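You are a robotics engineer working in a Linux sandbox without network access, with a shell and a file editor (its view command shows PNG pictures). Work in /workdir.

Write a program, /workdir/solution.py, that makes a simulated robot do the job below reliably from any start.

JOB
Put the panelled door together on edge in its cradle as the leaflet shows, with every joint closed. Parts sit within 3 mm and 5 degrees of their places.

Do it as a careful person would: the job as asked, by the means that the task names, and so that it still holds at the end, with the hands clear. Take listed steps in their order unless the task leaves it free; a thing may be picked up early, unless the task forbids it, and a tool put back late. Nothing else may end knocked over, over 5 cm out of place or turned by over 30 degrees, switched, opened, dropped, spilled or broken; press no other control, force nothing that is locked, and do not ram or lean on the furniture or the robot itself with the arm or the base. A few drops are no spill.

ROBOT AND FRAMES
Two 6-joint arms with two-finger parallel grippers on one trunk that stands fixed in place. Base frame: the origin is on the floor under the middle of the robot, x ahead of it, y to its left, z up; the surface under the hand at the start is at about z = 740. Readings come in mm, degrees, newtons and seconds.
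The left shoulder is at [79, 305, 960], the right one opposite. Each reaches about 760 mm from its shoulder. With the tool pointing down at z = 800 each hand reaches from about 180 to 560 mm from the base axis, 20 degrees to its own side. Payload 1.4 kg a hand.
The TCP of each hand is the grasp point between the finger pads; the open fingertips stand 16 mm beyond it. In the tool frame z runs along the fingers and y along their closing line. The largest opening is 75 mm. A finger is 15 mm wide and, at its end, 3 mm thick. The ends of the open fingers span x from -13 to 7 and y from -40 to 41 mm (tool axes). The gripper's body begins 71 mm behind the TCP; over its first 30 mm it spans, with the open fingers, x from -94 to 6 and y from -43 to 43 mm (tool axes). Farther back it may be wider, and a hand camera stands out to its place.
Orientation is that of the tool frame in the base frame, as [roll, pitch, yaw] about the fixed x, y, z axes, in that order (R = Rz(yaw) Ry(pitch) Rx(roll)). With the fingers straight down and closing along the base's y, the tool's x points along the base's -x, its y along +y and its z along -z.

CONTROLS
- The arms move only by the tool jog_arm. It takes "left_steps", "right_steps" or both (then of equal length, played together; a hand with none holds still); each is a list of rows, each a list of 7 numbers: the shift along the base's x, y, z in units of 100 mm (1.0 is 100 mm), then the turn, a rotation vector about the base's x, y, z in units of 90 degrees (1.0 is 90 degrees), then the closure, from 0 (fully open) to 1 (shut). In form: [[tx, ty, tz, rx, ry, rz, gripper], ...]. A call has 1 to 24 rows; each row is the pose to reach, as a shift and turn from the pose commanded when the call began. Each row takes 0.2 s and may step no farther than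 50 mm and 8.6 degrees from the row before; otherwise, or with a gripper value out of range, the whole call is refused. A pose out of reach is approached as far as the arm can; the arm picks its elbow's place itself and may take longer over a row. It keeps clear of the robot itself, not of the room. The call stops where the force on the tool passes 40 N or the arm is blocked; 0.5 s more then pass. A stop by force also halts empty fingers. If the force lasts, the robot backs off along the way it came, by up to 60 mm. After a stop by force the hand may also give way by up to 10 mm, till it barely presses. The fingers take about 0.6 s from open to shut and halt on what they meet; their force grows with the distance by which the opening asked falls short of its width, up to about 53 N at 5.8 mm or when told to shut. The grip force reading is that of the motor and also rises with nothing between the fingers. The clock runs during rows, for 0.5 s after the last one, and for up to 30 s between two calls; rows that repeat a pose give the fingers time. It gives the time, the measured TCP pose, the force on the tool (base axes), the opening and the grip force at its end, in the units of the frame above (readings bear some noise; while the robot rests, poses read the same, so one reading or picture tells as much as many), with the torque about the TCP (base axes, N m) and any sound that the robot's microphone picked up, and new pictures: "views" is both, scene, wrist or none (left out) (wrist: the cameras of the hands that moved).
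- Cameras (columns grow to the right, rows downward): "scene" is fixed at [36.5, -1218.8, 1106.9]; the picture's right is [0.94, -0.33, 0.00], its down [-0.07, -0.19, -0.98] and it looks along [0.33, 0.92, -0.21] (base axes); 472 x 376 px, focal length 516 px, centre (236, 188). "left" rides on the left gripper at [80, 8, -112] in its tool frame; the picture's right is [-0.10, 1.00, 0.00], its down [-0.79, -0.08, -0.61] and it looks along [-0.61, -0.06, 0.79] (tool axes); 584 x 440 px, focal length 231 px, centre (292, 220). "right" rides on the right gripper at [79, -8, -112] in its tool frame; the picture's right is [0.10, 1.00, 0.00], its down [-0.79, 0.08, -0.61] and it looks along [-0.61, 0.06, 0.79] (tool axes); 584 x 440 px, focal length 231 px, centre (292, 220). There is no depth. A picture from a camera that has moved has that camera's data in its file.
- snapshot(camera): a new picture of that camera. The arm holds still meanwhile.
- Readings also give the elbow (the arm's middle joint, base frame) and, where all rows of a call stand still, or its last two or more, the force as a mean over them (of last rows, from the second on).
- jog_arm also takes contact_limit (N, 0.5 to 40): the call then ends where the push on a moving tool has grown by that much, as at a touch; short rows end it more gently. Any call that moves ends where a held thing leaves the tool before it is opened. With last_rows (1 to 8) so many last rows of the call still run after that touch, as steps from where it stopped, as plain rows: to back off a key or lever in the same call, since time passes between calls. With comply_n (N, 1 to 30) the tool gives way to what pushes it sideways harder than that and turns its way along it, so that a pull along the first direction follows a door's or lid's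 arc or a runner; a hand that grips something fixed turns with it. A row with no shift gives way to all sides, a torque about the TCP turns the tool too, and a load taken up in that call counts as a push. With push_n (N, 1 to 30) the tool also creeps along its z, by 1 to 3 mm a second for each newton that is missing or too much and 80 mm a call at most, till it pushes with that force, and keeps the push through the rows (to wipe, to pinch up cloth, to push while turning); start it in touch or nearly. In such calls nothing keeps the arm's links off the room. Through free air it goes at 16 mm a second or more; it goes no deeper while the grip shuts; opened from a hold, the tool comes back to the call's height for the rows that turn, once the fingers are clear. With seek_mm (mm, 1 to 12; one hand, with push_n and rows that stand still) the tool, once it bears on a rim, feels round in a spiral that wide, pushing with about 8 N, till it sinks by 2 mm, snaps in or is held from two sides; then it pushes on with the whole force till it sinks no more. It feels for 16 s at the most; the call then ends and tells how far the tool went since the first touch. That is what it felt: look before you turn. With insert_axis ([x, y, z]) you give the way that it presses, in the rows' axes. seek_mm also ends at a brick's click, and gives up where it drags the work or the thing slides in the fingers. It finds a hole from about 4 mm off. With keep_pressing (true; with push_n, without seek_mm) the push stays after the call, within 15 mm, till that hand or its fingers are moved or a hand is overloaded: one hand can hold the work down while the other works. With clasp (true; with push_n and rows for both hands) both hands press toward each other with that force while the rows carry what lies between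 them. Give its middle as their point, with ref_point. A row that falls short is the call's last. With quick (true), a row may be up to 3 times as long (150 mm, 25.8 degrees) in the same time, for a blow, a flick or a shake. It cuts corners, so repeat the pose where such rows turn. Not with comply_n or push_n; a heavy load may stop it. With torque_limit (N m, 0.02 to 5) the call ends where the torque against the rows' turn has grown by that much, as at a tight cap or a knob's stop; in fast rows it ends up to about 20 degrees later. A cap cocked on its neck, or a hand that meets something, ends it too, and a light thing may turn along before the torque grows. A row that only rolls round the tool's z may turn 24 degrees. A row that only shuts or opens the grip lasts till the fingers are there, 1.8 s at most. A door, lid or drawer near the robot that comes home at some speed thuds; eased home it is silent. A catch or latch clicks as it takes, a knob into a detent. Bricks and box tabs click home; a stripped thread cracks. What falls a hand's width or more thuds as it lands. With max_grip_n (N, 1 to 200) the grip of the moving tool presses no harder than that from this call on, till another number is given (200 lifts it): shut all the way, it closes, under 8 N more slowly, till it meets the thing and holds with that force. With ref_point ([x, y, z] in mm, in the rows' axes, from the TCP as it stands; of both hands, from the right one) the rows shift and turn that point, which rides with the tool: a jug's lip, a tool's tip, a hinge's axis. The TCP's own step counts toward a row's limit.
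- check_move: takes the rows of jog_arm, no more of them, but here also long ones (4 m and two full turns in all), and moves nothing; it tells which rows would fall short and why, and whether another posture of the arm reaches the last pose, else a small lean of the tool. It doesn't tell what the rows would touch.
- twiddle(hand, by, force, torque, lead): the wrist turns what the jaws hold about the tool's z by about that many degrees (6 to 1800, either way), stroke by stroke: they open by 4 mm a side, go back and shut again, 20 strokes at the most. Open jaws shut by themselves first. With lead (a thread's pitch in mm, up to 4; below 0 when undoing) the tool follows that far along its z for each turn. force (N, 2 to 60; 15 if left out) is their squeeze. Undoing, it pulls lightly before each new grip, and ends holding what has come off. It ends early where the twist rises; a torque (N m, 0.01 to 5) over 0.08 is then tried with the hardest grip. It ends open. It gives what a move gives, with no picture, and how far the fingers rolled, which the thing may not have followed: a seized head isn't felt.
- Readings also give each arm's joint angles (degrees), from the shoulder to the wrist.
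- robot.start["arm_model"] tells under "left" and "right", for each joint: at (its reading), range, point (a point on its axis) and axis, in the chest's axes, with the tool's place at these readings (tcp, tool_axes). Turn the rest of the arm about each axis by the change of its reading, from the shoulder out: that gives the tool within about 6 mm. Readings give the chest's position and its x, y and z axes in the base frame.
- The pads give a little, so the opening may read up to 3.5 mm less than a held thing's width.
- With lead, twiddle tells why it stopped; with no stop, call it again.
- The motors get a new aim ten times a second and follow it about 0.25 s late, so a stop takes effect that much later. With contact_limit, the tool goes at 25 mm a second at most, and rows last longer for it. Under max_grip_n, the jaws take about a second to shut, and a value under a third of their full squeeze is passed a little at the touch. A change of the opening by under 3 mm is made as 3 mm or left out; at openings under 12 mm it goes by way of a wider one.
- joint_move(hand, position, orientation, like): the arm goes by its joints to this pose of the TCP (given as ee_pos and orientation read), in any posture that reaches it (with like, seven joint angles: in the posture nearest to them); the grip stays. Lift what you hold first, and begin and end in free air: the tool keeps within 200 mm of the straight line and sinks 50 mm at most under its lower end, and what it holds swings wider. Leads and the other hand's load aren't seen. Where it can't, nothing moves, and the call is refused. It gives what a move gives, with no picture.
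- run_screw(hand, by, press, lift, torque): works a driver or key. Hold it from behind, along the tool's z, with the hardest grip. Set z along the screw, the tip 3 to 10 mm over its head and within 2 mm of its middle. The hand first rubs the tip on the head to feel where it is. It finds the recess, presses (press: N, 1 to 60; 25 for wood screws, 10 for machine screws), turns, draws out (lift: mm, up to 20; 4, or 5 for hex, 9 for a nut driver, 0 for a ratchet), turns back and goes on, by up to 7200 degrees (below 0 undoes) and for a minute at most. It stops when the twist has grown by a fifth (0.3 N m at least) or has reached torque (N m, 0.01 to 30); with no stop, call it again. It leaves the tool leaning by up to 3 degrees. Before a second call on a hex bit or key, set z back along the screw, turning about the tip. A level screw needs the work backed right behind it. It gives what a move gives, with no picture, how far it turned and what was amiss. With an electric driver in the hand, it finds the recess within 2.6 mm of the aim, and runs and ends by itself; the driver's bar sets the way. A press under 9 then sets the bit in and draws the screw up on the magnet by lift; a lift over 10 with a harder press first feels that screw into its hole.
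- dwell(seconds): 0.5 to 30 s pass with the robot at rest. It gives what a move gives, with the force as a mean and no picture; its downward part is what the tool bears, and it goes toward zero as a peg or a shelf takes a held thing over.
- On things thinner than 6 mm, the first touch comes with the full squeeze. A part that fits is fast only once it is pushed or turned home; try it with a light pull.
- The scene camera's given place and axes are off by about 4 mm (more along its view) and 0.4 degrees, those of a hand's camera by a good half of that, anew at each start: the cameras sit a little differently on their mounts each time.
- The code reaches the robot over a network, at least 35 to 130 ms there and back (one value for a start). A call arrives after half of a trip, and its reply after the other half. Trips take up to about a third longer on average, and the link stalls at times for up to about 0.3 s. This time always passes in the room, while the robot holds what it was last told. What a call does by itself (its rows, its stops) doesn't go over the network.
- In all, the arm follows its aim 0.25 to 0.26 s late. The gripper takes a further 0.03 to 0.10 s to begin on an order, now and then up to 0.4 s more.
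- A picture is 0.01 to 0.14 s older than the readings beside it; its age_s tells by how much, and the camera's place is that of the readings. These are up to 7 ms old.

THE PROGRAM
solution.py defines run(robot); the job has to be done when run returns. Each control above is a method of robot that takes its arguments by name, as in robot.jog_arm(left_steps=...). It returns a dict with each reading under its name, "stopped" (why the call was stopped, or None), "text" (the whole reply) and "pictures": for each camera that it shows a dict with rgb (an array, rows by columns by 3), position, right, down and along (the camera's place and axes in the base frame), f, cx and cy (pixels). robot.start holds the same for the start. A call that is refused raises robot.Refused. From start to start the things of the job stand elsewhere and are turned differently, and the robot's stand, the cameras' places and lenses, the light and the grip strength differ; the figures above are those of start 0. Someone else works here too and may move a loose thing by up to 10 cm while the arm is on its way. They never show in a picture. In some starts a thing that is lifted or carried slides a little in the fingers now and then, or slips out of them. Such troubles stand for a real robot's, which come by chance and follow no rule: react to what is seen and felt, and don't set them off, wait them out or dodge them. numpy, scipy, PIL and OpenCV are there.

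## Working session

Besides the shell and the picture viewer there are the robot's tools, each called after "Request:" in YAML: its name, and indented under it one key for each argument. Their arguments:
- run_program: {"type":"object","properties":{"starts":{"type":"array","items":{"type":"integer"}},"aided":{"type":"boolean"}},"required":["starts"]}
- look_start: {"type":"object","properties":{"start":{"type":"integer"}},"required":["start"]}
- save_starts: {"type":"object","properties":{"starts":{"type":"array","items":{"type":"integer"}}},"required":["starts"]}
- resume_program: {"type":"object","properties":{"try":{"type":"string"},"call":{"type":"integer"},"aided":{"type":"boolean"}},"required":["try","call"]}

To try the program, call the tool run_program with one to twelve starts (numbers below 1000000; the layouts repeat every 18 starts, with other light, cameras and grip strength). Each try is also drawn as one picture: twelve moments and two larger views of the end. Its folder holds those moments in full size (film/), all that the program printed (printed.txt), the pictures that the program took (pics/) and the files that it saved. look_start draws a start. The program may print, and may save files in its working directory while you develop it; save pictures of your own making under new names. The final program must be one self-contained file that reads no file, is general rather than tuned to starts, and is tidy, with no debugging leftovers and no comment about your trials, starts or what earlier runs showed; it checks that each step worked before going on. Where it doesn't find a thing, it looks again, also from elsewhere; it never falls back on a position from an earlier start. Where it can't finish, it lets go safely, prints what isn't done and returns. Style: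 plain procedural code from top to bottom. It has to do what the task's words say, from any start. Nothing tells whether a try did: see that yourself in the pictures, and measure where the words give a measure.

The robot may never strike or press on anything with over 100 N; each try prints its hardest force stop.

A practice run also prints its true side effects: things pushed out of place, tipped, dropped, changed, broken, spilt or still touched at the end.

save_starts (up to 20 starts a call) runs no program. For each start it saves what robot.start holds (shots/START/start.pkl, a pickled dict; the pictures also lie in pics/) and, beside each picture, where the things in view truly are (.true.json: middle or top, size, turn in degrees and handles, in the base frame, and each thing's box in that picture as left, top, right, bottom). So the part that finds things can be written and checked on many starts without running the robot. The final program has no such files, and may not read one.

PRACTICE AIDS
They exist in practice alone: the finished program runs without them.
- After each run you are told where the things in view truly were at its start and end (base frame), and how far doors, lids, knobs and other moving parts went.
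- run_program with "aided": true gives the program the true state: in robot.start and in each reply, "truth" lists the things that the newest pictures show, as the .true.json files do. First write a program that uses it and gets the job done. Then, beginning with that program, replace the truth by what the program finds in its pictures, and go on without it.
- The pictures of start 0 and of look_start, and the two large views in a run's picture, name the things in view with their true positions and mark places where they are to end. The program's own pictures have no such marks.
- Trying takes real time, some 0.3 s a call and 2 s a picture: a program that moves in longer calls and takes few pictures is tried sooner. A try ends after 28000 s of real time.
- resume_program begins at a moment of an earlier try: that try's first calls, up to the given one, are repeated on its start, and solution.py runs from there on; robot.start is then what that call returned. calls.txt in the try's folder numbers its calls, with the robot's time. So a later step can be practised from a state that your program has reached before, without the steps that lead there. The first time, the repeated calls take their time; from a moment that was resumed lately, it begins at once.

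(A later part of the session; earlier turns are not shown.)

```bash
cd /workdir; cat src/e_find.py
```

```text
# ---------------------------------------------------------------- finding things, and following them

CELL = 3.0
GRID = np.stack(np.meshgrid(np.arange(120, 840, CELL), np.arange(-600, 760, CELL), [TABLE]), -1)[:, :, 0]
POOR_FIT = {"cradle": 0.4, "bottom stile": 0.36, "top stile": 0.36, "rail": 0.28, "muntin": 0.28, "panel": 0.22,
            "holder": 0.3, "leaflet": 0.15}
SHAPES = {  # stuff, height, width, length, yaws, least score, least quality, the things that have this footprint
    "cradle": ("wood", 12, 80, 340, range(-24, 25, 4), 0.45, 0.56, ("cradle",)),
    "stile": ("wood", 35, 20, 280, range(0, 180, 3), 0.62, 0.58, STILES),
    "holder": ("wood", 24, 96, 130, range(-90, 90, 6), 0.6, 0.5, ("holder",)),
    "stick": ("wood", 19, 34, 172, range(0, 180, 5), 0.65, 0.33, STICKS),
    "leaflet": ("paper", 40, 40, 420, range(-28, 29, 4), 0.45, 0.4, ("leaflet",)),
}
SURVEY = ((245, 430, 12, 5), (310, 330, 0, 30), (340, 130, -10, 42), (260, 150, -10, 6))


def blank_view(S, hand):
    arm = S.arms[hand]
    return {**arm.lens, "hand": hand, "mask": gripper_mask(hand, arm.width, arm.lens["shape"]), "fellow": arm_bodies(S, OTHER[hand])}


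def take_view(S, hand):
    """A new picture, with the arm's posture at that moment."""
    picture = S.robot.snapshot(camera=hand)["pictures"][hand]
    note_posture(S, hand, ik(hand, camera_pose(picture) @ inv(S.arms[hand].mount)))
    rgb = np.asarray(picture["rgb"], np.float32)
    return {**blank_view(S, hand), "rgb": rgb, "light": (rgb / 255) ** GAMMA}


def stuff_maps(S, view):
    """How much each pixel looks like wood and like paper, judged against the green table top."""
    rgb = cv2.GaussianBlur(view["rgb"], (0, 0), 0.6)
    redness = (rgb[..., 0] - rgb[..., 1]) / (rgb.sum(-1) + 30)
    X = apply(inv(camera_state(S, view)[0]), GRID[40:-40:3, 35:-40:3])
    values, seen = sample(view, np.dstack([redness, rgb]), X)
    values = values[seen] if seen.sum() > 30 else np.dstack([redness, rgb]).reshape(-1, 4)
    red, _, _, blue = np.median(values[values[:, 0] <= np.percentile(values[:, 0], 55)], 0)
    glare = np.clip((rgb[..., :2].min(-1) - 240) / 8, 0, 1)
    wood = np.clip((redness - red) / max(-red, 0.03) / 0.35 - 1.6, glare, 1)
    paper = np.clip(rgb[..., 2] / blue / 0.25 - 5, 0, 1) * np.clip((rgb[..., 2] / (rgb[..., 0] + 1) - 0.66) / 0.08, 0, 1)
    paper = cv2.morphologyEx(paper * wood, cv2.MORPH_CLOSE, np.ones((9, 9), np.uint8))
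    return {"wood": wood.astype(np.float32), "paper": paper.astype(np.float32)}


def footprints(S, view, stuff, height):
    """For each cell of the table, whether that stuff shows over it both low and high; a half where it is hidden."""
    if stuff not in view:
        view.update(stuff_maps(S, view))
    C = camera_state(S, view)[0]
    X = apply(inv(C), GRID + np.multiply.outer((1, height), EZ)[:, None, None])
    values, seen = sample(view, view[stuff], X)
    seen &= (GRID[..., 0] - STAND[1]) * (C[2, 3] - STAND[5]) > (STAND[1] - C[0, 3]) * (STAND[5] - TABLE)
    cells = np.where(seen & (np.abs(X[..., :2]).max(-1) < 1.5 * X[..., 2]), values, np.float32(0.5)).min(0)
    for name in [name for name, thing in S.things.items() if not thing.hand and name not in S.missing | {"leaflet"}]:
        model = MODELS[KINDS[name]]
        corners = np.stack(np.meshgrid(*zip(model["low"][0] - 3, model["high"][0] + 3)), -1).reshape(-1, 3)
        outline = (apply(where(S, name), corners) - GRID[0, 0])[:, :2] / CELL
        cv2.fillConvexPoly(cells, cv2.convexHull(np.round(outline).astype(np.int32)), 0)
    return cells


def rectangles(cells, width, length, yaws, shaded):
    """Poses on the table, best first, where a rectangle (width along x) is filled and its margins are free.

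    With shaded, one long side may be filled too, since the thing hides the table there."""
    w, h = round(width / CELL), round(length / CELL)
    middle, found = np.array(cells.shape[1::-1]) / 2, []
    for yaw in yaws:
        R = rot(yaw * EZ)[:2, :2]
        size = (np.abs(R.T) @ middle * 2).astype(int) + (w, h)
        sums = cv2.integral(cv2.warpAffine(cells, np.c_[R, middle - R @ size / 2], tuple(size.tolist()), borderValue=0.5,
                                           flags=cv2.INTER_LINEAR | cv2.WARP_INVERSE_MAP), sdepth=cv2.CV_32F)

        def mean(x0, x1, y0, y1):
            a, b, c, d = (sums[y + 5:y - h - 6, x + 5:x - w - 6] for y in (y0, y1) for x in (x0, x1))
            return (a + d - b - c) / ((x1 - x0) * (y1 - y0))

        sides, ends = (mean(-5, -1, 0, h), mean(w + 1, w + 5, 0, h)), (mean(0, w, -5, -1), mean(0, w, h + 1, h + 5))
        score = mean(0, w, 0, h) - (np.minimum(*sides) * 0.7 if shaded else sum(sides) * 0.45) - 0.35 * sum(ends)
        peaks = np.argwhere((score > 0.42) & (score == cv2.dilate(score, np.ones((9, 9), np.uint8))))[:20]
        found += [(score[i, j], yaw, GRID[0, 0, :2] + CELL * (middle + R @ ((j + 4.5 + w / 2, i + 4.5 + h / 2) - size / 2)))
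                  for i, j in peaks]
    kept = []
    for score, yaw, place in sorted(found, key=lambda f: -f[0]):
        if all(np.any(np.abs(apply(inv(T), (*place, TABLE))[:2]) > (width / 2 + 10, length / 2)) for _, T in kept):
            kept.append((score, pose(rot(yaw * EZ), (*place, TABLE))))
    return kept[:4]


def groove_shade(S, view, name, face):
    """How much darker the middle line of a part's narrow face is than its flanks; NaN if the view doesn't tell."""
    model, C = MODELS[KINDS[name]], camera_state(S, view)[0]
    half, T = model["high"][0], inv(C) @ where(S, name)
    along = np.cross(EX, face)
    X = apply(T, face * half + np.linspace(-0.9, 0.9, 30)[:, None] * along * half + np.array([0, -6.6, 6.6])[:, None, None] * EX)
    values, seen = sample(view, view["light"], X)
    uv = project(view, X)
    step = uv[0, -1] - uv[0, 0]
    apart = np.abs((uv[1] - uv[2]) @ (step[1], -step[0])) / np.linalg.norm(step)
    clear = cast(scene_from(S, view, C), X[0] / X[0, :, 2:])[0] > X[0, :, 2] - 1
    use = seen.all(0) & clear & (apart > 3.2)
    if use.sum() < 8:
        return np.nan
    shade = np.log(values[:, use].sum(-1) + 0.01)
    return np.median(np.minimum(shade[1], shade[2]) - shade[0])


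def guess(S, view, places):
    """Fits things that a view shows near these poses. Gives the quality of the fit, and the state with them in it."""
    trial = fork(S)
    trial.things = {name: thing for name, thing in S.things.items() if name not in S.missing}
    (first, T), *others = places.items()
    C, rows = camera_state(S, view)
    centre, ray = pose(None, T[:3, 3]), T[:3, 3] - C[:3, 3]
    rows = adjoint(inv(centre)) @ rows
    rows[:3] -= np.outer(ray / ray[2], rows[2])
    rows[3:5] = 0
    define(trial, first, T, (5, 5, 0.15, 0.1, 0.1, 3), adjoint(centre) @ rows)
    for name, T in others:
        define(trial, name, T, (0.7, 0.7, 0.2, 0.4, 0.4, 0.4), thing_state(trial, first)[1])
    trial.x, trial.P, seen = fit(trial, view, list(places), 20)
    count = sum(n for n, _ in seen.values())
    return sum(n * quality for n, quality in seen.values()) / (count + 6), trial


def layouts(S, shape, name, T):
    """Poses of the things that make a footprint at T, turned as little as may be from how they were."""
    rest = {"stile": pose(None, 18 * EZ), "leaflet": pose(rot(30 * EY), -20 * EX),
            "stick": pose(rot(90 * EX) @ rot(90 * EZ), 10 * EZ)}.get(shape, pose())
    if name in S.things and (T @ rest)[:3, 1] @ where(S, name)[:3, 1] < 0:
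        T = T @ pose(rot(180 * EZ))
    standing = {panel: T @ slot for panel, slot in SLOTS.items() if panel in S.in_holder}
    return {name: T @ rest, **(standing if shape == "holder" else {})}


def occupied(S, T):
    """Whether one of the things that have been found lies at this place."""
    known = [(MODELS[KINDS[name]], where(S, name)) for name in S.things if name not in S.missing | {"leaflet"}]
    return bool(known) and box_distances(as_boxes(known), T[None, :3, 3]).min() < 9


def discover(S, view):
    """Searches a picture for the things that are missing. Doubtful finds are kept as hints."""
    for shape, (stuff, height, width, length, yaws, least_score, least_quality, names) in SHAPES.items():
        if not (S.missing - S.fallen) & set(names):
            continue
        for score, T in rectangles(footprints(S, view, stuff, height), width, length, yaws, shape in ("holder", "leaflet")):
            wanted = {KINDS[name]: name for name in names[::-1] if name in S.missing - S.fallen}
            found = [(*guess(S, view, layouts(S, shape, name, T)), name) for name in wanted.values()]
            for quality, trial, name in sorted(found, key=lambda f: -f[0]):
                if occupied(S, where(trial, name)):
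                    continue
                upright = name not in STILES or (groove_shade(trial, view, name, EZ) - 0.25) * (1 if name == STILES[0] else -1) > 0
                if upright and score > least_score - S.lenience and quality > least_quality - S.lenience / 2:
                    S.things, S.x, S.P = {**S.things, **trial.things}, trial.x, trial.P
                    S.missing, S.unsure = S.missing - set(trial.things), S.unsure | ({name} & set(STICKS))
                    S.left_end = max(S.left_end, corners(S, name)[:, 1].max() + 80 * (name != "leaflet"))
                    S.front = min(S.front, corners(S, name)[:, 0].min())
                    break
                if quality > least_quality - 0.1:
                    S.hints.append((score + quality - least_quality, set(names), corners(trial, name)))


def refit(S, view, name, moves, sigma, margin=0.06):
    """Tries a thing at other places, moved in its own axes, and keeps one that fits the picture clearly better."""
    fair, found = POOR_FIT[KINDS[name]] + 0.06, []
    for M in moves:
        trial = fork(S)
        trial.things[name] = SimpleNamespace(T=S.things[name].T @ M, hand=S.things[name].hand)
        loosen(trial, name, sigma, where(trial, name))
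        trial.x, trial.P, seen = fit(trial, view, [name], 20)
        count, quality = seen.get(name, (0, 0))
        moved = np.linalg.norm((where(trial, name) - where(S, name))[:3, 3])
        found.append((count * (quality - fair - margin) - min(moved / 4, 3), (count, quality), trial))
    merit, seen, trial = max(found, key=lambda f: f[0])
    count, quality = view["seen"].get(name, (0, 0))
    if merit > count * max(quality - fair, 0) + 2:
        S.things, S.x, S.P, view["seen"][name] = trial.things, trial.x, trial.P, seen
        view["lost"].pop(name, None)


def check_length(S, view, name):
    """Finds a bar anew along its length, where a shift leaves its long edges as they were."""
    if name not in S.missing | set(PANELS):
        along = EY if name in STILES else EZ
        refit(S, view, name, pose(None, np.outer(range(-108, 109, 9), along)), np.r_[0.1 + 3 * along, 0.1, 0.1, 0.1], 0)


def check_grip(S, view, name):
    """Finds a held part anew if it has slid in the fingers. A panel doesn't show that edge on, or deep in its grooves."""
    G, eye = grip_of(S, name), (inv(where(S, name)) @ camera_state(S, view)[0])[:3, 3]
    if name in PANELS and (abs(eye[0]) < 0.4 * np.linalg.norm(eye) or np.all(np.abs(offset(S, name, foot_of(name))) < (6, 8, 100))):
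        return
    closing, along = np.abs(G[:3, 1]).round(), EY if name in STILES else EZ
    sigma = np.r_[4 - 3.8 * closing, 0.3 + 3 * closing]
    lengthwise = [pose(None, s * along) for s in (-24, -12, 12, 24)]
    crosswise = [pose(None, s * np.cross(closing, along)) for s in (-10, -5, 0, 5, 10)]
    crosswise += [turned(pose(), angle * closing, G[:3, 3]) for angle in (-25, -16, -8, -3, 3, 8, 16, 25)]
    if name in PANELS:
        refit(S, view, name, crosswise + lengthwise, sigma)
    else:
        refit(S, view, name, crosswise, sigma)
        check_length(S, view, name)
        refit(S, view, name, lengthwise, sigma)


def stand_panels(S):
    """Takes the panels to stand in their slots, where they may lean a little."""
    for panel in sorted(S.in_holder - S.missing):
        T, rows = thing_state(S, "holder")
        define(S, panel, T @ SLOTS[panel], (0.3, 0.5, 0.2, 0.1, 0.9, 0.2), rows, frame=T @ shifted(SLOTS[panel], -70 * EZ))


def follow(S, view):
    """Fits the known things to a view, but for those that aren't where they should be. Tells how well that went."""
    view["seen"], view["lost"] = {}, {}
    for _ in range(3):
        names = [name for name in S.things if name not in {*S.missing, *view["lost"], "leaflet"}]
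        x, P, seen = fit(S, view, names) if names else (S.x, S.P, {})
        lost = {name: count for name, (count, quality) in seen.items() if count > 14 and quality < POOR_FIT[KINDS[name]]}
        view["lost"].update(lost)
        if not lost:
            S.x, S.P, view["seen"] = x, P, seen
            break
    return sum(count * (quality - 0.2) for count, quality in view["seen"].values())


def look(S, hand):
    """Takes a picture, fits the known things to it and searches it for the missing ones.

    The view tells how well each thing was seen, and which were not where they should be."""
    view = take_view(S, hand)
    for name, thing in S.things.items():
        if thing.hand:
            loosen(S, name, (0.4, 0.05, 0.4, 0.15, 0.5, 0.15), hand_pose(S, thing.hand))
        elif name != "cradle" and name not in S.done:
            loosen(S, name, (0.15, 0.15, 0.03, 0.02, 0.02, 0.05))
    stand_panels(S)
    trial, anew = fork(S), dict(view)
    merit = follow(S, view)
    if "cradle" in view["lost"] or len(view["lost"]) > 1:
        trial.P[ARM_AT[hand], ARM_AT[hand]] += (0.3 * ARM_SIGMA) ** 2
        if follow(trial, anew) > 1.2 * merit + 15 and len(anew["lost"]) < len(view["lost"]):
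            S.x, S.P, view = trial.x, trial.P, anew
    if not S.done and ("cradle" in view["lost"] or view["seen"].get("cradle", (0, 1))[1] < 0.75):
        refit(S, view, "cradle", pose(None, np.outer((-28, -14, -6, 6, 14, 28), EY)), (1, 3, 0.1, 0.1, 0.1, 0.4))
    for name in {arm.holds for arm in S.arms.values()} - {None}:
        if name in view["lost"] or view["seen"].get(name, (0, 1))[1] < POOR_FIT[KINDS[name]] + 0.25:
            check_grip(S, view, name)
    for name in {*SEATS, "holder"} - S.in_holder:
        if view["lost"].get(name, 0) > 30 and name not in S.done and not S.things[name].hand:
            S.missing = S.missing | {name} | (S.in_holder if name == "holder" else set())
    discover(S, view)
    stand_panels(S)
    return view


def park(S, hand):
    """Takes a hand aside, if there is a way. After a stop its commanded pose is only roughly known, and is set anew there."""
    arm, q = S.arms[hand], solve(S, hand, tool((235, SIDE[hand] * 490, 1020), SIDE[hand] * 48, 15))
    with suppress(NoWay):
        if np.abs(q - arm.q).max() > 5:
            travel(S, hand, q)
        if arm.adrift:
            T = fk(hand, arm.aim)
            angles = Rot.from_matrix(T[:3, :3]).as_euler("xyz", degrees=True)
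            take_readings(S, command(S, "joint_move", hand=hand, position=T[:3, 3].tolist(), orientation=angles.tolist()))
            arm.adrift = False


def park_both(S):
    for hand in ("left", "right", "left"):
        park(S, hand)


def viewpoints(S, hand, points, near, far, faces=None, avoid=()):
    """Postures from which the hand's camera sees these points, best first, with their costs."""
    arm, rng, n = S.arms[hand], np.random.default_rng(S.looks), 12000
    S.looks += 1
    R = Rot.from_euler("ZYZ", rng.uniform((-130, 75, -100), (130, 180, 100), (n, 3)), degrees=True).as_matrix()
    ray = np.c_[rng.uniform((-0.7, -0.75), (0.7, -0.2), (n, 2)), np.ones(n)]
    distance, centre = rng.uniform(near, far, n), points.mean(0)
    T = pose(R, centre - (R @ apply(arm.mount, ray * (distance / np.linalg.norm(ray, axis=1))[:, None])[..., None])[..., 0])
    Q = solve(S, hand, T)
    good = (leeway(Q) > 7) & (T[:, 2, 3] > TABLE + 50)
    if not good.any():
        return []
    Q, C, distance = Q[good], T[good] @ arm.mount, distance[good]
    view = blank_view(S, hand)
    X = apply(inv(C), points)
    seen = sample(view, np.zeros(view["mask"].shape, np.float32), X)[1] & (np.abs(X[..., :2]).max(-1) < X[..., 2])
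    toward = (C[:, :3, 3] - centre) / distance[:, None]
    cost = distance / 70 + np.linalg.norm((Q - arm.q) * JOINT_WEIGHT, axis=1) / 70
    if faces is not None:
        cost += 8 * (1 - (toward @ faces.T).max(1))
    boxes, balls, found = obstacles(S, hand, extra=avoid), carried_balls(S, hand), []
    order = np.argsort(cost + 8 * (1 - seen.mean(1)))
    order = order[clearance(S, hand, Q[order], balls[balls[:, 3] > 20], boxes) > 24][:300]
    rooms = ((k, clearance(S, hand, Q[k], balls, boxes)[0]) for k in order)
    for k, room in islice(((k, room) for k, room in rooms if room > 24), 50):
        clear = cast(scene_from(S, view, C[k]), X[k] / X[k, :, 2:])[0] > X[k, :, 2] - 4
        found.append((cost[k] + 8 * (1 - np.mean(seen[k] & clear)) + max(45 - room, 0) / 25, hand, Q[k]))
    return sorted(found, key=lambda f: f[0])


def go_look(S, hands, points, near, far, faces=None, avoid=()):
    """Looks at the points with the hand that sees them best."""
    options = sorted((option for hand in hands for option in viewpoints(S, hand, points, near, far, faces, avoid)),
                     key=lambda option: option[0])
    for _, hand, q in options[:4]:
        try:
            travel(S, hand, q)
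        except NoWay:
            continue
        return look(S, hand)
    raise NoWay("there is no place to look from")


def corners(S, name):
    model = MODELS[KINDS[name]]
    return apply(where(S, name), np.stack(np.meshgrid(*zip(model["low"][0], model["high"][0])), -1).reshape(-1, 3))


def follow_hints(S):
    """Takes a closer look at what may have been missing things."""
    visited = []
    for _, names, points in sorted(S.hints, key=lambda hint: -hint[0]):
        taken = visited + [where(S, name)[:3, 3] for name in S.things if name not in S.missing]
        if S.missing & names and len(visited) < 6 and all(np.linalg.norm(points.mean(0) - p) > 50 for p in taken):
            visited.append(points.mean(0))
            with suppress(NoWay):
                go_look(S, HANDS, points, 240, 400, EZ[None])
    S.hints = []


def survey(S):
    """Looks over the table with both hands till all things are found, each time from elsewhere and less strictly."""
    for S.lenience, shift in ((0, 0), (0.05, 70), (0.1, -30)):
        park_both(S)
        shift += 7 * len(S.failures) % 25
        for hand in HANDS:
            for x, y, yaw, tilt in SURVEY:
                T = tool((x + shift / 2, SIDE[hand] * (y + shift), 1015), SIDE[hand] * (yaw + shift / 4), tilt + abs(shift) / 8)
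                with suppress(NoWay):
                    travel(S, hand, solve(S, hand, T))
                    look(S, hand)
            park(S, hand)
        follow_hints(S)
        if not S.missing:
            break
    S.missing, S.lenience = S.missing - {"leaflet"}, 0
    if S.missing:
        raise Trouble("I can't find the " + " and the ".join(sorted(S.missing)))


def find_missing(S):
    """Looks for the things that are missing, first around their last places."""
    for near in (0, 200, 280, 340, 0):
        for name in [name for name in KINDS if name in S.things]:
            if name in S.missing & S.fallen and not near:
                track_down(S, name)
            if name in S.missing - S.fallen - set(PANELS) and near:
                around = np.array([(x, y, 0) for x in (-70, 70) for y in (-70, 70)])
                points = (corners(S, name)[:, None] + around).reshape(-1, 3)
                with suppress(NoWay):
                    go_look(S, HANDS, np.maximum(points, (0, -np.inf, TABLE)), near, near + 120, EZ[None])
        follow_hints(S)
        if near > 300:
            S.fallen = S.fallen | (S.missing & set(S.things) & set(SEATS) - S.in_holder)
    if S.missing:
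        survey(S)


def inspect(S, name):
    """Looks at a lying part from the side to find its groove. Tells how much more it looks like a muntin than a rail."""
    model, face, over = (RAILS[0], -EY, FLIPS[1]) if name in STICKS else (name, EZ * BOTH[STILES.index(name)], FLIPS[2])
    for attempt in range(5):
        find_missing(S)
        side = where(S, name)[:3, :3] @ face
        view = go_look(S, HANDS, corners(S, name), 150, 260, 0.7 * np.array([EZ + side, EZ - side]))
        if name in view["lost"]:
            continue
        T, rows = thing_state(S, name)
        if (camera_state(S, view)[0][:3, 3] - T[:3, 3]) @ T[:3, :3] @ face < 0:
            T = T @ over
        bare = SimpleNamespace(**{**vars(S), "missing": S.missing | set(STICKS if name in STICKS else [name])})
        (grooved, trial), (plain, _) = (guess(bare, view, {model: T @ flip}) for flip in (pose(), over))
        as_muntin = guess(bare, view, {"muntin": T})[0] if name in STICKS else 0
        shade = groove_shade(trial, view, model, face)
        if max(as_muntin, grooved, plain) > 0.42 - attempt / 25 and np.isfinite(shade):
            define(S, name, T @ over if shade < 0.2 else T, np.array([1, 1, 0, 0, 0, 0.3]) + 0.5 * (name in S.fallen), rows)
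            return as_muntin - max(grooved, plain) + min(shade, 0.2)
    raise Trouble(f"I can't make out the {name}")


def swap(S, a, b):
    """Exchanges the names of two things."""
    order = np.arange(STATES)
    order[THING_AT[a]], order[THING_AT[b]] = THING_AT[b], THING_AT[a]
    S.x, S.P, S.things[a], S.things[b] = S.x[order], S.P[np.ix_(order, order)], S.things[b], S.things[a]
    S.missing, S.fallen = ({{a: b, b: a}.get(name, name) for name in names} for names in (S.missing, S.fallen))


def sort_sticks(S):
    """Finds what is missing. Of the sticks that are newly found, tells the muntin from the rails and how these lie."""
    find_missing(S)
    for _ in range(4):
        names, likeness = sorted(S.unsure), {}
        for name in names * (names != ["muntin"]):
            likeness[name] = inspect(S, name)
        if "muntin" in likeness:
            swap(S, max(likeness, key=likeness.get), "muntin")
        S.unsure = S.unsure - set(names)
        find_missing(S)
```

```bash
cd /workdir; cat src/e_lost.py src/f_grasp.py
```

```text
# ---------------------------------------------------------------- finding parts that may lie anyhow

VOXEL = 5.0
SIDES = np.array([(-0.6, 0, 0.8), (0.1, 0.65, 0.75), (0.1, -0.65, 0.75), (0.3, 0, 0.95)])


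def add_clues(S, view, name):
    """Marks a view's pixels: 1 where it shows the part's wood and no known thing explains that, -2 where it doesn't."""
    v, u = np.indices(view["mask"].shape)[:, ::2, ::2]
    view["scene"] = scene_from(S, view, view["camera"])
    depth, thing, _ = cast(view["scene"], np.c_[(np.c_[u.ravel(), v.ravel()] - view["centre"]) / view["f"], np.ones(u.size)])
    stuff = np.array([model["stuff"] for model, _ in view["scene"]] + [""])[thing]
    depth, table, pale = (cv2.resize(np.float32(a).reshape(u.shape), view["mask"].shape[::-1], interpolation=cv2.INTER_NEAREST)
                          for a in (np.minimum(depth, 3000), stuff == "table", np.isin(stuff, ("ash", "beech"))))

    def core(region, size):
        return cv2.erode(np.float32(region * ~view["mask"]), np.ones((size, size), np.uint8))

    bare = table * core(view["wood"] < 0.1, 3)
    top = cv2.fillConvexPoly(0 * table, cv2.convexHull(np.int32(np.argwhere(bare)[:, ::-1])), 1) if bare.any() else 0
    clues = core(table * top, 7) * view["wood"] - 2 * bare
    if name in PANELS and core(pale, 3).sum() > 200:
        brown = np.log(cv2.GaussianBlur(view["rgb"], (0, 0), 1.2) + 3) @ (1, -1.4, 0.4)
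        brown -= np.percentile(brown[core(pale, 3) > 0], 25)
        clues = np.minimum(clues + pale, brown > 0.12) - 2 * np.maximum(pale, table - bare) * core(brown < 0.08, 3)
    view["clues"] = np.dstack([clues, depth]).astype(np.float32)


def clues_at(views, points):
    """How much the views speak for something unknown at these points."""
    total = 0
    for view in views:
        X = apply(inv(view["camera"]), points)
        values, seen = sample(view, view["clues"], X)
        total += values[..., 0] * (seen & (values[..., 1] > X[..., 2] - 5))
    return total


def inner_points(kind):
    half = np.maximum(MODELS[kind]["high"][0] - 3, 0)
    return np.stack(np.meshgrid(*map(np.linspace, -half, half, np.ceil(half / 9).astype(int) + 1)), -1).reshape(-1, 3)


def even_steps(kind):
    """Shifts and turns that each move a part's corners by about a millimetre."""
    half = MODELS[kind]["high"][0]
    return np.r_[1, 1, 1, 50 / np.hypot(np.roll(half, 1), np.roll(half, 2))]


def rough_poses(views, kind, boxes, centre, radius):
    """Poses of a part, best first, that fill what the views leave unexplained around a place."""
    rng, inner, low = np.random.default_rng(len(views)), inner_points(kind), np.r_[centre[:2] - radius, TABLE - 1.5 * VOXEL]
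    grid = low + VOXEL * np.moveaxis(np.indices((int(2 * radius / VOXEL),) * 2 + (48,)), 0, -1)
    volume = clues_at(views, grid) - (grid[..., 2] - TABLE) / 300
    some = volume > -3
    volume[some] -= 5 * np.concatenate([box_distances(boxes, part).min(-1) < -2.6 for part in np.array_split(grid[some], 99)])

    def filled(T):
        cells = np.round((apply(T, inner) - low) / VOXEL).astype(int)
        return volume.ravel()[np.ravel_multi_index(np.moveaxis(cells, -1, 0), volume.shape, "clip")].mean(-1)

    weight = np.maximum(volume.ravel() + 0.3, 0.0) ** 3 + 1e-9
    places = grid.reshape(-1, 3)[rng.choice(volume.size, 30000, p=weight / weight.sum())]
    T = pose(Rot.random(len(places), random_state=len(views)).as_matrix(), places)
    T = T[np.argsort(-filled(T))[:600]]
    for step in np.geomspace(9, 1, 18):
        moves = step * even_steps(kind) * rng.normal(size=(8 * len(T), 6))
        moves[:len(T)] = 0
        T = T @ pose(Rot.from_rotvec(moves[:, 3:], degrees=True).as_matrix(), moves[:, :3]).reshape(8, -1, 4, 4)
        T = T[filled(T).argmax(0), np.arange(T.shape[1])]
    return T[np.argsort(-filled(T))]


def distinct(kind, poses, apart, count):
    """The first poses of a part whose corners differ by so much."""
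    points, kept = np.outer(BOTH, MODELS[kind]["high"][0]), []
    for T in poses:
        alike = apply(T @ np.array(SAME_LOOK[kind]), points)
        if len(kept) < count and all(np.abs(alike - apply(other, points)).max((1, 2)).min() > apart for other in kept):
            kept.append(T)
    return kept


def fit_views(views, kind, T, reach):
    """Fits a part near a pose to the edges in several views. Gives its pose and the quality of each edge point."""
    sigma, found = reach / 3.5 * even_steps(kind), []
    for view in views:
        seen = inv(view["camera"]) @ T
        edges = visible_edges(view, [(MODELS[kind], seen)] + view["scene"], [0], 7.0)
        if len(edges["uv"]):
            found.append((*edge_profiles(view, edges, reach), edge_jacobian(view, edges) @ adjoint(seen) * sigma))
    if not found:
        return T, np.zeros(0)
    change, _, quality = align(*(np.concatenate(a) for a in zip(*found)), np.zeros(6), reach ** 2 // 6, reach)
    return T @ twist(change * sigma), quality


def best_pose(S, views, name, centre, radius, guesses):
    """The pose in which a part best explains the views while it rests on something, and the quality of that fit."""
    kind, known = KINDS[name], fork(S)
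    known.things = {other: thing for other, thing in S.things.items() if other not in S.missing | {name}}
    boxes = as_boxes(bulk(S, known.things))
    for view in views:
        add_clues(known, view, name)
    poses = guesses + distinct(kind, rough_poses(views, kind, boxes, centre, radius), 8, 50)
    for reach, count in ((14, 16), (8, 4), (4, 1)):
        found = []
        for T in poses:
            T, quality = fit_views(views, kind, T, reach)
            astray = max(abs(gap(part_balls(name, T), pose(), boxes)) - 4, 0) + 99 * (box_distances(boxes, T[:3, 3]).min() < 1)
            merit = np.sum(quality - 0.22) + 12 * clues_at(views, apply(T, inner_points(kind))).mean() - 3 * astray
            found.append((merit, quality.sum() / (len(quality) + 20), T))
        found.sort(key=lambda f: -f[0])
        poses = distinct(kind, [T for _, _, T in found], 2, count)
        poses += [poses[0] @ flip for flip in FLIPS[1:]]
    return found[0][2], found[0][1]


def glances(S, points, near, far, sides):
    """Views of the points from these sides, as far as a hand gets there."""
    views = []
    for side in sides:
        with suppress(NoWay):
            view = go_look(S, HANDS, points, near, far, side[None])
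            views.append({**view, **stuff_maps(S, view), "camera": camera_state(S, view)[0]})
    return views


def track_down(S, name):
    """Looks for a part from several sides, first around its last place, then farther, and closely at what may be it."""
    centre, kind = np.r_[where(S, name)[:2, 3], TABLE + 10], KINDS[name]
    for radius in (230, 330, 450):
        zone = centre + 0.3 * radius * np.array([(x, y, 0) for x in range(-2, 3) for y in range(-2, 3)])
        views, found = glances(S, zone, radius, radius + 170, SIDES), []
        homes = [seat(S, name)] + ([where(S, "holder") @ SLOTS[name]] if name in PANELS else [])
        for closer in (SIDES[1:3], SIDES[::3], []) if views else ():
            T, quality = best_pose(S, views, name, centre, radius, homes + found)
            if found and np.linalg.norm((T - found[-1])[:3, 3]) < 8 and quality > POOR_FIT[kind] + 0.1:
                define(S, name, T, np.r_[1.5, 1.5, 1, 0.7 * even_steps(kind)[3:]], frame=T)
                S.missing, S.unsure = S.missing - {name}, S.unsure | ({name} - set(PANELS))
                if name in PANELS and np.linalg.norm((T - homes[1])[:3, 3]) < 7:
                    S.in_holder, S.fallen = S.in_holder | {name}, S.fallen - {name}
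                return
            found.append(T)
            views += glances(S, apply(T, inner_points(kind)[::3]), 170, 300, closer)


# ---------------------------------------------------------------- choosing grasps

FLIPS = [pose(rot(180 * axis)) for axis in (0 * EZ, EZ, EY, EX)]
SAME_LOOK = {"bottom stile": FLIPS[:2], "top stile": FLIPS[:2], "rail": FLIPS[::2], "muntin": FLIPS, "panel": FLIPS}
DEPTH = {"bottom stile": 22, "top stile": 18, "rail": 18, "muntin": 18, "panel": 144}
LEAN = {"bottom stile": 16}
HANDOVER_COST = 3.0
SEATS = {"bottom stile": pose(None, (0, 0, 30)), "first rail": pose(None, (0, 122, 117)),
         "second rail": FLIPS[1] @ pose(None, (0, 122, 117)), "muntin": pose(None, (0, 0, 117)),
         "first panel": pose(None, (0, 60, 117)), "second panel": pose(None, (0, -60, 117)),
         "top stile": pose(None, (0, 0, 204))}


def seat(S, name):
    return where(S, "cradle") @ SEATS[name]


def foot_of(name):
    """The middle of a part's lower end."""
    return MODELS[KINDS[name]]["low"].min(0) * EZ


def backed(T, distance):
    return T @ pose(None, (0, 0, -distance))


def withdrawn(kind, T):
    """Where a hand goes that has let go of a part in the door."""
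    return backed(T, 28) if kind in ("rail", "muntin") else shifted(backed(T, 15), 30 * EZ)


@cache
def grasp_list(kind):
    """Tool poses in a part's frame, and how little each is liked."""
    if kind == "panel":
        found = [(tool((0, y, z), yaw, tilt), abs(y) / 40 + abs(52 - z) / 30 + abs(tilt - 20) / 80)
                 for yaw in (90, -90) for tilt in range(-90, 101, 5) for y in range(-40, 41, 10) for z in (66, 52, 36, 15)]
    elif kind in ("rail", "muntin"):
        found = [(pose(rot(yaw * EZ)) @ tool((7 - np.dot((11, 16), rot(tilt * EZ)[:2, 0]), 0, z), 0, tilt),
                  abs(z + 15) / 30 + abs(tilt - 68) / 20)
                 for yaw in (0, 180) for tilt in range(45, 101, 5) for z in range(-45, 58, 14)]
    else:
        found = [(tool((0, y, z), yaw, tilt), abs(y) / 25 + abs(tilt) / 25 + z / 20)
                 for yaw in (90, -90) for tilt in range(-30, 81, 5) for y in range(-108, 109, 18) for z in (3, 10)]
    G, dislike = np.array([G for G, _ in found]), np.array([cost for _, cost in found])
    fits = gap(hand_balls(GRIP_WIDTH[kind] + 12), G, as_boxes([(MODELS[kind], pose())])) > 3
    return G[fits], dislike[fits]


def awkward(S, hand, T):
    """A cost for each run of tool poses that grows near the joints' limits and the stand; infinite beyond the limits."""
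    Q = solve(S, hand, T)
    room, apart = leeway(Q).min(-1), gap(hand_balls(0)[:15], fk(hand, Q), as_boxes([(blocks([STAND]), pose())])).min(-1)
    return np.where(room > 2, np.maximum(18 - room, 0) ** 2 / 50 + np.maximum(20 - apart, 0) / 2, np.inf)


def clumsy(S, hand, T):
    """A cost for each tool pose that grows as the arm nears a singular posture, where it follows badly."""
    J = jacobian(hand, solve(S, hand, T), T[:, :3, 3]) * np.repeat((0.0573, 0.1), 3)[:, None]
    return (np.maximum(0.032 - np.linalg.svd(J, compute_uv=False)[:, -1], 0) / 0.01) ** 2


def crowded(T, boxes):
    """An infinite cost for each tool pose where the gripper's bulk has no room."""
    balls = hand_balls(0)
    return np.where(gap(balls[balls[:, 3] > 5], T, boxes) > 2, 0, np.inf) if len(T) else 0


def shunned(S, name, hand, T):
    """A cost for each tool pose that is like one where this hand has failed with this part."""
    return sum(3 * np.exp(-np.linalg.norm(turn_of(T @ inv(failed)), axis=-1) / 18 - np.linalg.norm((T - failed)[..., :3, 3], axis=-1) / 80)
               for part, failer, failed in S.failures if (part, failer) == (name, hand))


def pick_poses(T):
    return np.stack([T, backed(T, 22), backed(T, 45), shifted(T, 30 * EZ)], -3)


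def all_grasps(kind):
    """The grasps under each flip of the part, and how little each is liked."""
    G, dislike = grasp_list(kind)
    return np.concatenate([flip @ G for flip in SAME_LOOK[kind]]), np.tile(dislike, len(SAME_LOOK[kind]))


@cache
def odd_grasps(kind):
    """Grasps that only serve to pick up a fallen bar: from any side, and shallow ones too."""
    G, dislike = all_grasps(kind)
    G, dislike = (G[::3], dislike[::3]) if kind in STILES else (G, dislike)
    rolls = pose(np.array([rot(angle * (EY if kind in STILES else EZ)) for angle in (0, 90, 180, 270)]))
    return (np.concatenate([roll @ backed(G, less) for less in (0, 7) for roll in rolls]),
            np.concatenate([dislike + less for less in (0, 7) for _ in rolls]))


def pick_grasps(S, name):
    lists = [all_grasps(KINDS[name])] + [odd_grasps(KINDS[name])] * (name in S.fallen - set(PANELS))
    return map(np.concatenate, zip(*lists))


def opening_for(S, name, G):
    """How far the fingers open for these grasps; less for a fallen part, which may lie near to others."""
    return np.minimum(width_in(KINDS[name], G) + (12 if name in S.fallen and not S.things[name].hand else 18), 75)


def takings(S, name, hand, poses, opening):
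    """The cost of each tool pose for picking a part up, and a test of whether the hand has room for it."""
    poses, boxes, opening = pick_poses(poses), obstacles(S), np.broadcast_to(opening, len(poses))

    @cache
    def has_room(k):
        return np.all(clearance(S, hand, solve(S, hand, poses[k, :3]), hand_balls(round(opening[k])), boxes) > (0.5, 3, 6))

    cost = awkward(S, hand, poses) + shunned(S, name, hand, poses[:, 0])
    cost[np.isfinite(cost)] += crowded(poses[np.isfinite(cost), 0], boxes)
    return cost, has_room


def puttings(S, name, hand, G):
    """The cost of each grasp at the part's seat, and how far over the seat each has to let go (None: no room at all)."""
    kind, goal = KINDS[name], seat(S, name)
    boxes, balls = obstacles(S, skip=name), hand_balls(GRIP_WIDTH[kind] + 10)
    ups = np.linspace(0, DEPTH[kind], 13 if kind == "panel" else 3)
    highest = ups[5] if kind == "panel" else 0

    @cache
    def height(k):
        T = shifted(goal @ G[k], ups[:, None] * EZ)
        Q = solve(S, hand, np.array([*T, *withdrawn(kind, T)]))
        going, leaving = ((leeway(Q) > 2) & (clearance(S, hand, Q, balls, boxes) > 5)).reshape(2, -1)
        return next((up for n, up in enumerate(ups) if up <= highest and going[n:].all() and leaving[n]), None)

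    entry = turned(shifted(goal, (DEPTH[kind] + 10) * EZ), -LEAN.get(kind, 0) * EY, apply(goal, foot_of(name)) + DEPTH[kind] * EZ)
    poses = np.stack([shifted(goal, highest * EZ) @ G, shifted(goal, (DEPTH[kind] + 6) * EZ) @ G, shifted(entry, 18 * EZ) @ G], 1)
    cost = awkward(S, hand, poses) + shunned(S, name, hand, goal @ G)
    some = np.isfinite(cost)
    cost[some] += clumsy(S, hand, poses[some, 1]) + crowded(poses[some, 0], boxes)
    return cost, height


def cheapest(cost, test, count):
    """Indices of the lowest costs that pass the test."""
    order = (np.unravel_index(k, cost.shape) for k in np.argsort(cost, None)[:min(500, np.isfinite(cost).sum())])
    return list(islice((index for index in order if test(*index)), count))


def stage(cost, hand, grasp, flip=pose(), height=0.0, place=None, then=None):
    """A hand's hold on a part. Either the part is passed on at a place, or it is flipped and let go at a height."""
    return SimpleNamespace(cost=cost, hand=hand, grasp=grasp, flip=flip, height=height, place=place, then=then)


@cache
def meeting_places():
    points = np.random.default_rng(0).uniform((230, -120, 950), (470, 120, 1270), (5000, 3))
    return pose(Rot.random(len(points), random_state=0).as_matrix(), points)


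def passes(S, name, gives, gets, count):
    """The best ways to pass a part on, from one of the first holds to one of the second."""
    if not gives or not gets:
        return []
    giver, getter, places, kind = gives[0].hand, gets[0].hand, meeting_places(), KINDS[name]
    gives = gives[::len(gives) // 60 + 1]

    def strained(hold):
        room = np.minimum(*(leeway(ik(hold.hand, places @ backed(hold.grasp, distance))) for distance in (0, 60)))
        cost = hold.cost + shunned(S, name, hold.hand, places @ hold.grasp)
        return cost + np.where(room > 9, np.maximum(32 - room, 0) ** 2 / 250, np.inf)

    exposed = (places[:, 2, 3] - 950) / 300 + np.maximum(S.front + 10 - places[:, 0, 3], 0) / 20
    giving = np.array([strained(give) + exposed for give in gives])
    getting = np.array([strained(get) for get in gets])
    balls, boxes = hand_balls(GRIP_WIDTH[kind] + 18), obstacles(S, skip=name)
    bodies = [(gripper_body(min(width_in(kind, give.grasp) + 18, 75)), give.grasp) for give in gives]
    apart = np.array([gap(balls, np.array([get.grasp for get in gets]), as_boxes([body])) for body in bodies])
    place = np.array([(costs + getting).argmin(1) for costs in giving])
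    cost = np.take_along_axis(giving, place, 1) + getting[np.arange(len(gets)), place]
    cost += HANDOVER_COST + np.where(apart > 6, np.maximum(22 - apart, 0) / 8, np.inf)

    def has_space(i, j):
        Q, R = (solve(S, hold.hand, np.array([backed(places[place[i, j]] @ hold.grasp, d) for d in (0, 30, 60)]))
                for hold in (gives[i], gets[j]))
        return (min(leeway(Q).min(), leeway(R).min()) > 5
                and clearance(S, giver, Q, np.vstack([balls, part_balls(name, inv(gives[i].grasp))]), boxes).min() > 30
                and clearance(S, getter, R, balls, boxes).min() > 30
                and clearance(S, getter, R, balls, as_boxes(arm_bodies(S, giver, Q[0])[1:])).min() > 30
                and clearance(S, giver, Q, balls, as_boxes(arm_bodies(S, getter, R[0])[1:])).min() > 30)

    cost[cost > cost.min(1, keepdims=True) + (np.inf if count == 1 else 1e-6)] = np.inf
    return [stage(cost[i, j], giver, gives[i].grasp, place=places[place[i, j]], then=gets[j])
            for i, j in cheapest(cost, has_space, count)]


def plan_part(S, name):
    """The first hold of the best way to bring a part to its seat, in one hand or passed on once or twice."""
    kind, holder = KINDS[name], S.things[name].hand
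    flips = SAME_LOOK[kind]
    G, dislike = grasp_list(kind)
    first, first_dislike = (grip_of(S, name)[None], np.zeros(1)) if holder else pick_grasps(S, name)
    plans, takes, puts, proper = [], {}, {}, width_in(kind, first[0]) == GRIP_WIDTH[kind]
    for hand in HANDS:
        put_cost, height = puttings(S, name, hand, G)
        puts[hand] = sorted((stage(put_cost[k] + dislike[k] + height(k) / 25, hand, flip @ G[k], flip, height(k))
                             for k, in cheapest(put_cost + dislike, lambda k: height(k) is not None, 60) for flip in flips),
                            key=lambda put: put.cost)[:100]
        if holder:
            takes[hand] = [stage(0.0, hand, first[0])] * (hand == holder)
            put_cost, height = puttings(S, name, hand, inv(np.array(flips)) @ first[0])
            plans += [stage(put_cost[k] + height(k) / 25, hand, first[0], flips[k], height(k))
                      for k, in cheapest(put_cost, lambda k: hand == holder and proper and height(k) is not None, 4)]
            continue
        take_cost, has_room = takings(S, name, hand, where(S, name) @ first, opening_for(S, name, first))
        takes[hand] = [stage(take_cost[k] + first_dislike[k] / 4, hand, first[k]) for k, in cheapest(take_cost, has_room, 120)]
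        cost = (take_cost + first_dislike)[:len(flips) * len(G)].reshape(len(flips), -1) + put_cost
        plans += [stage(cost[f, k] + height(k) / 25, hand, flips[f] @ G[k], flips[f], height(k))
                  for f, k in cheapest(cost, lambda f, k: height(k) is not None and has_room(f * len(G) + k), 12)]
    if min((plan.cost for plan in plans), default=np.inf) > HANDOVER_COST + 1:
        plans += [plan for hand in HANDS for plan in passes(S, name, takes[hand], puts[OTHER[hand]], 1)]
    if not plans:
        for hand in HANDS:
            middle = [stage(cost / 4, OTHER[hand], grasp) for grasp, cost in zip(*all_grasps(kind))]
            middle = [middle[k] for k in np.random.default_rng(0).permutation(len(middle))[:240]]
            onward = [plan for k in range(0, 240, 48) for plan in passes(S, name, middle[k:k + 48], puts[hand] if takes[hand] else [], 12)]
            plans += passes(S, name, takes[hand], onward, 1)
    return min(plans, key=lambda plan: plan.cost, default=None)
```

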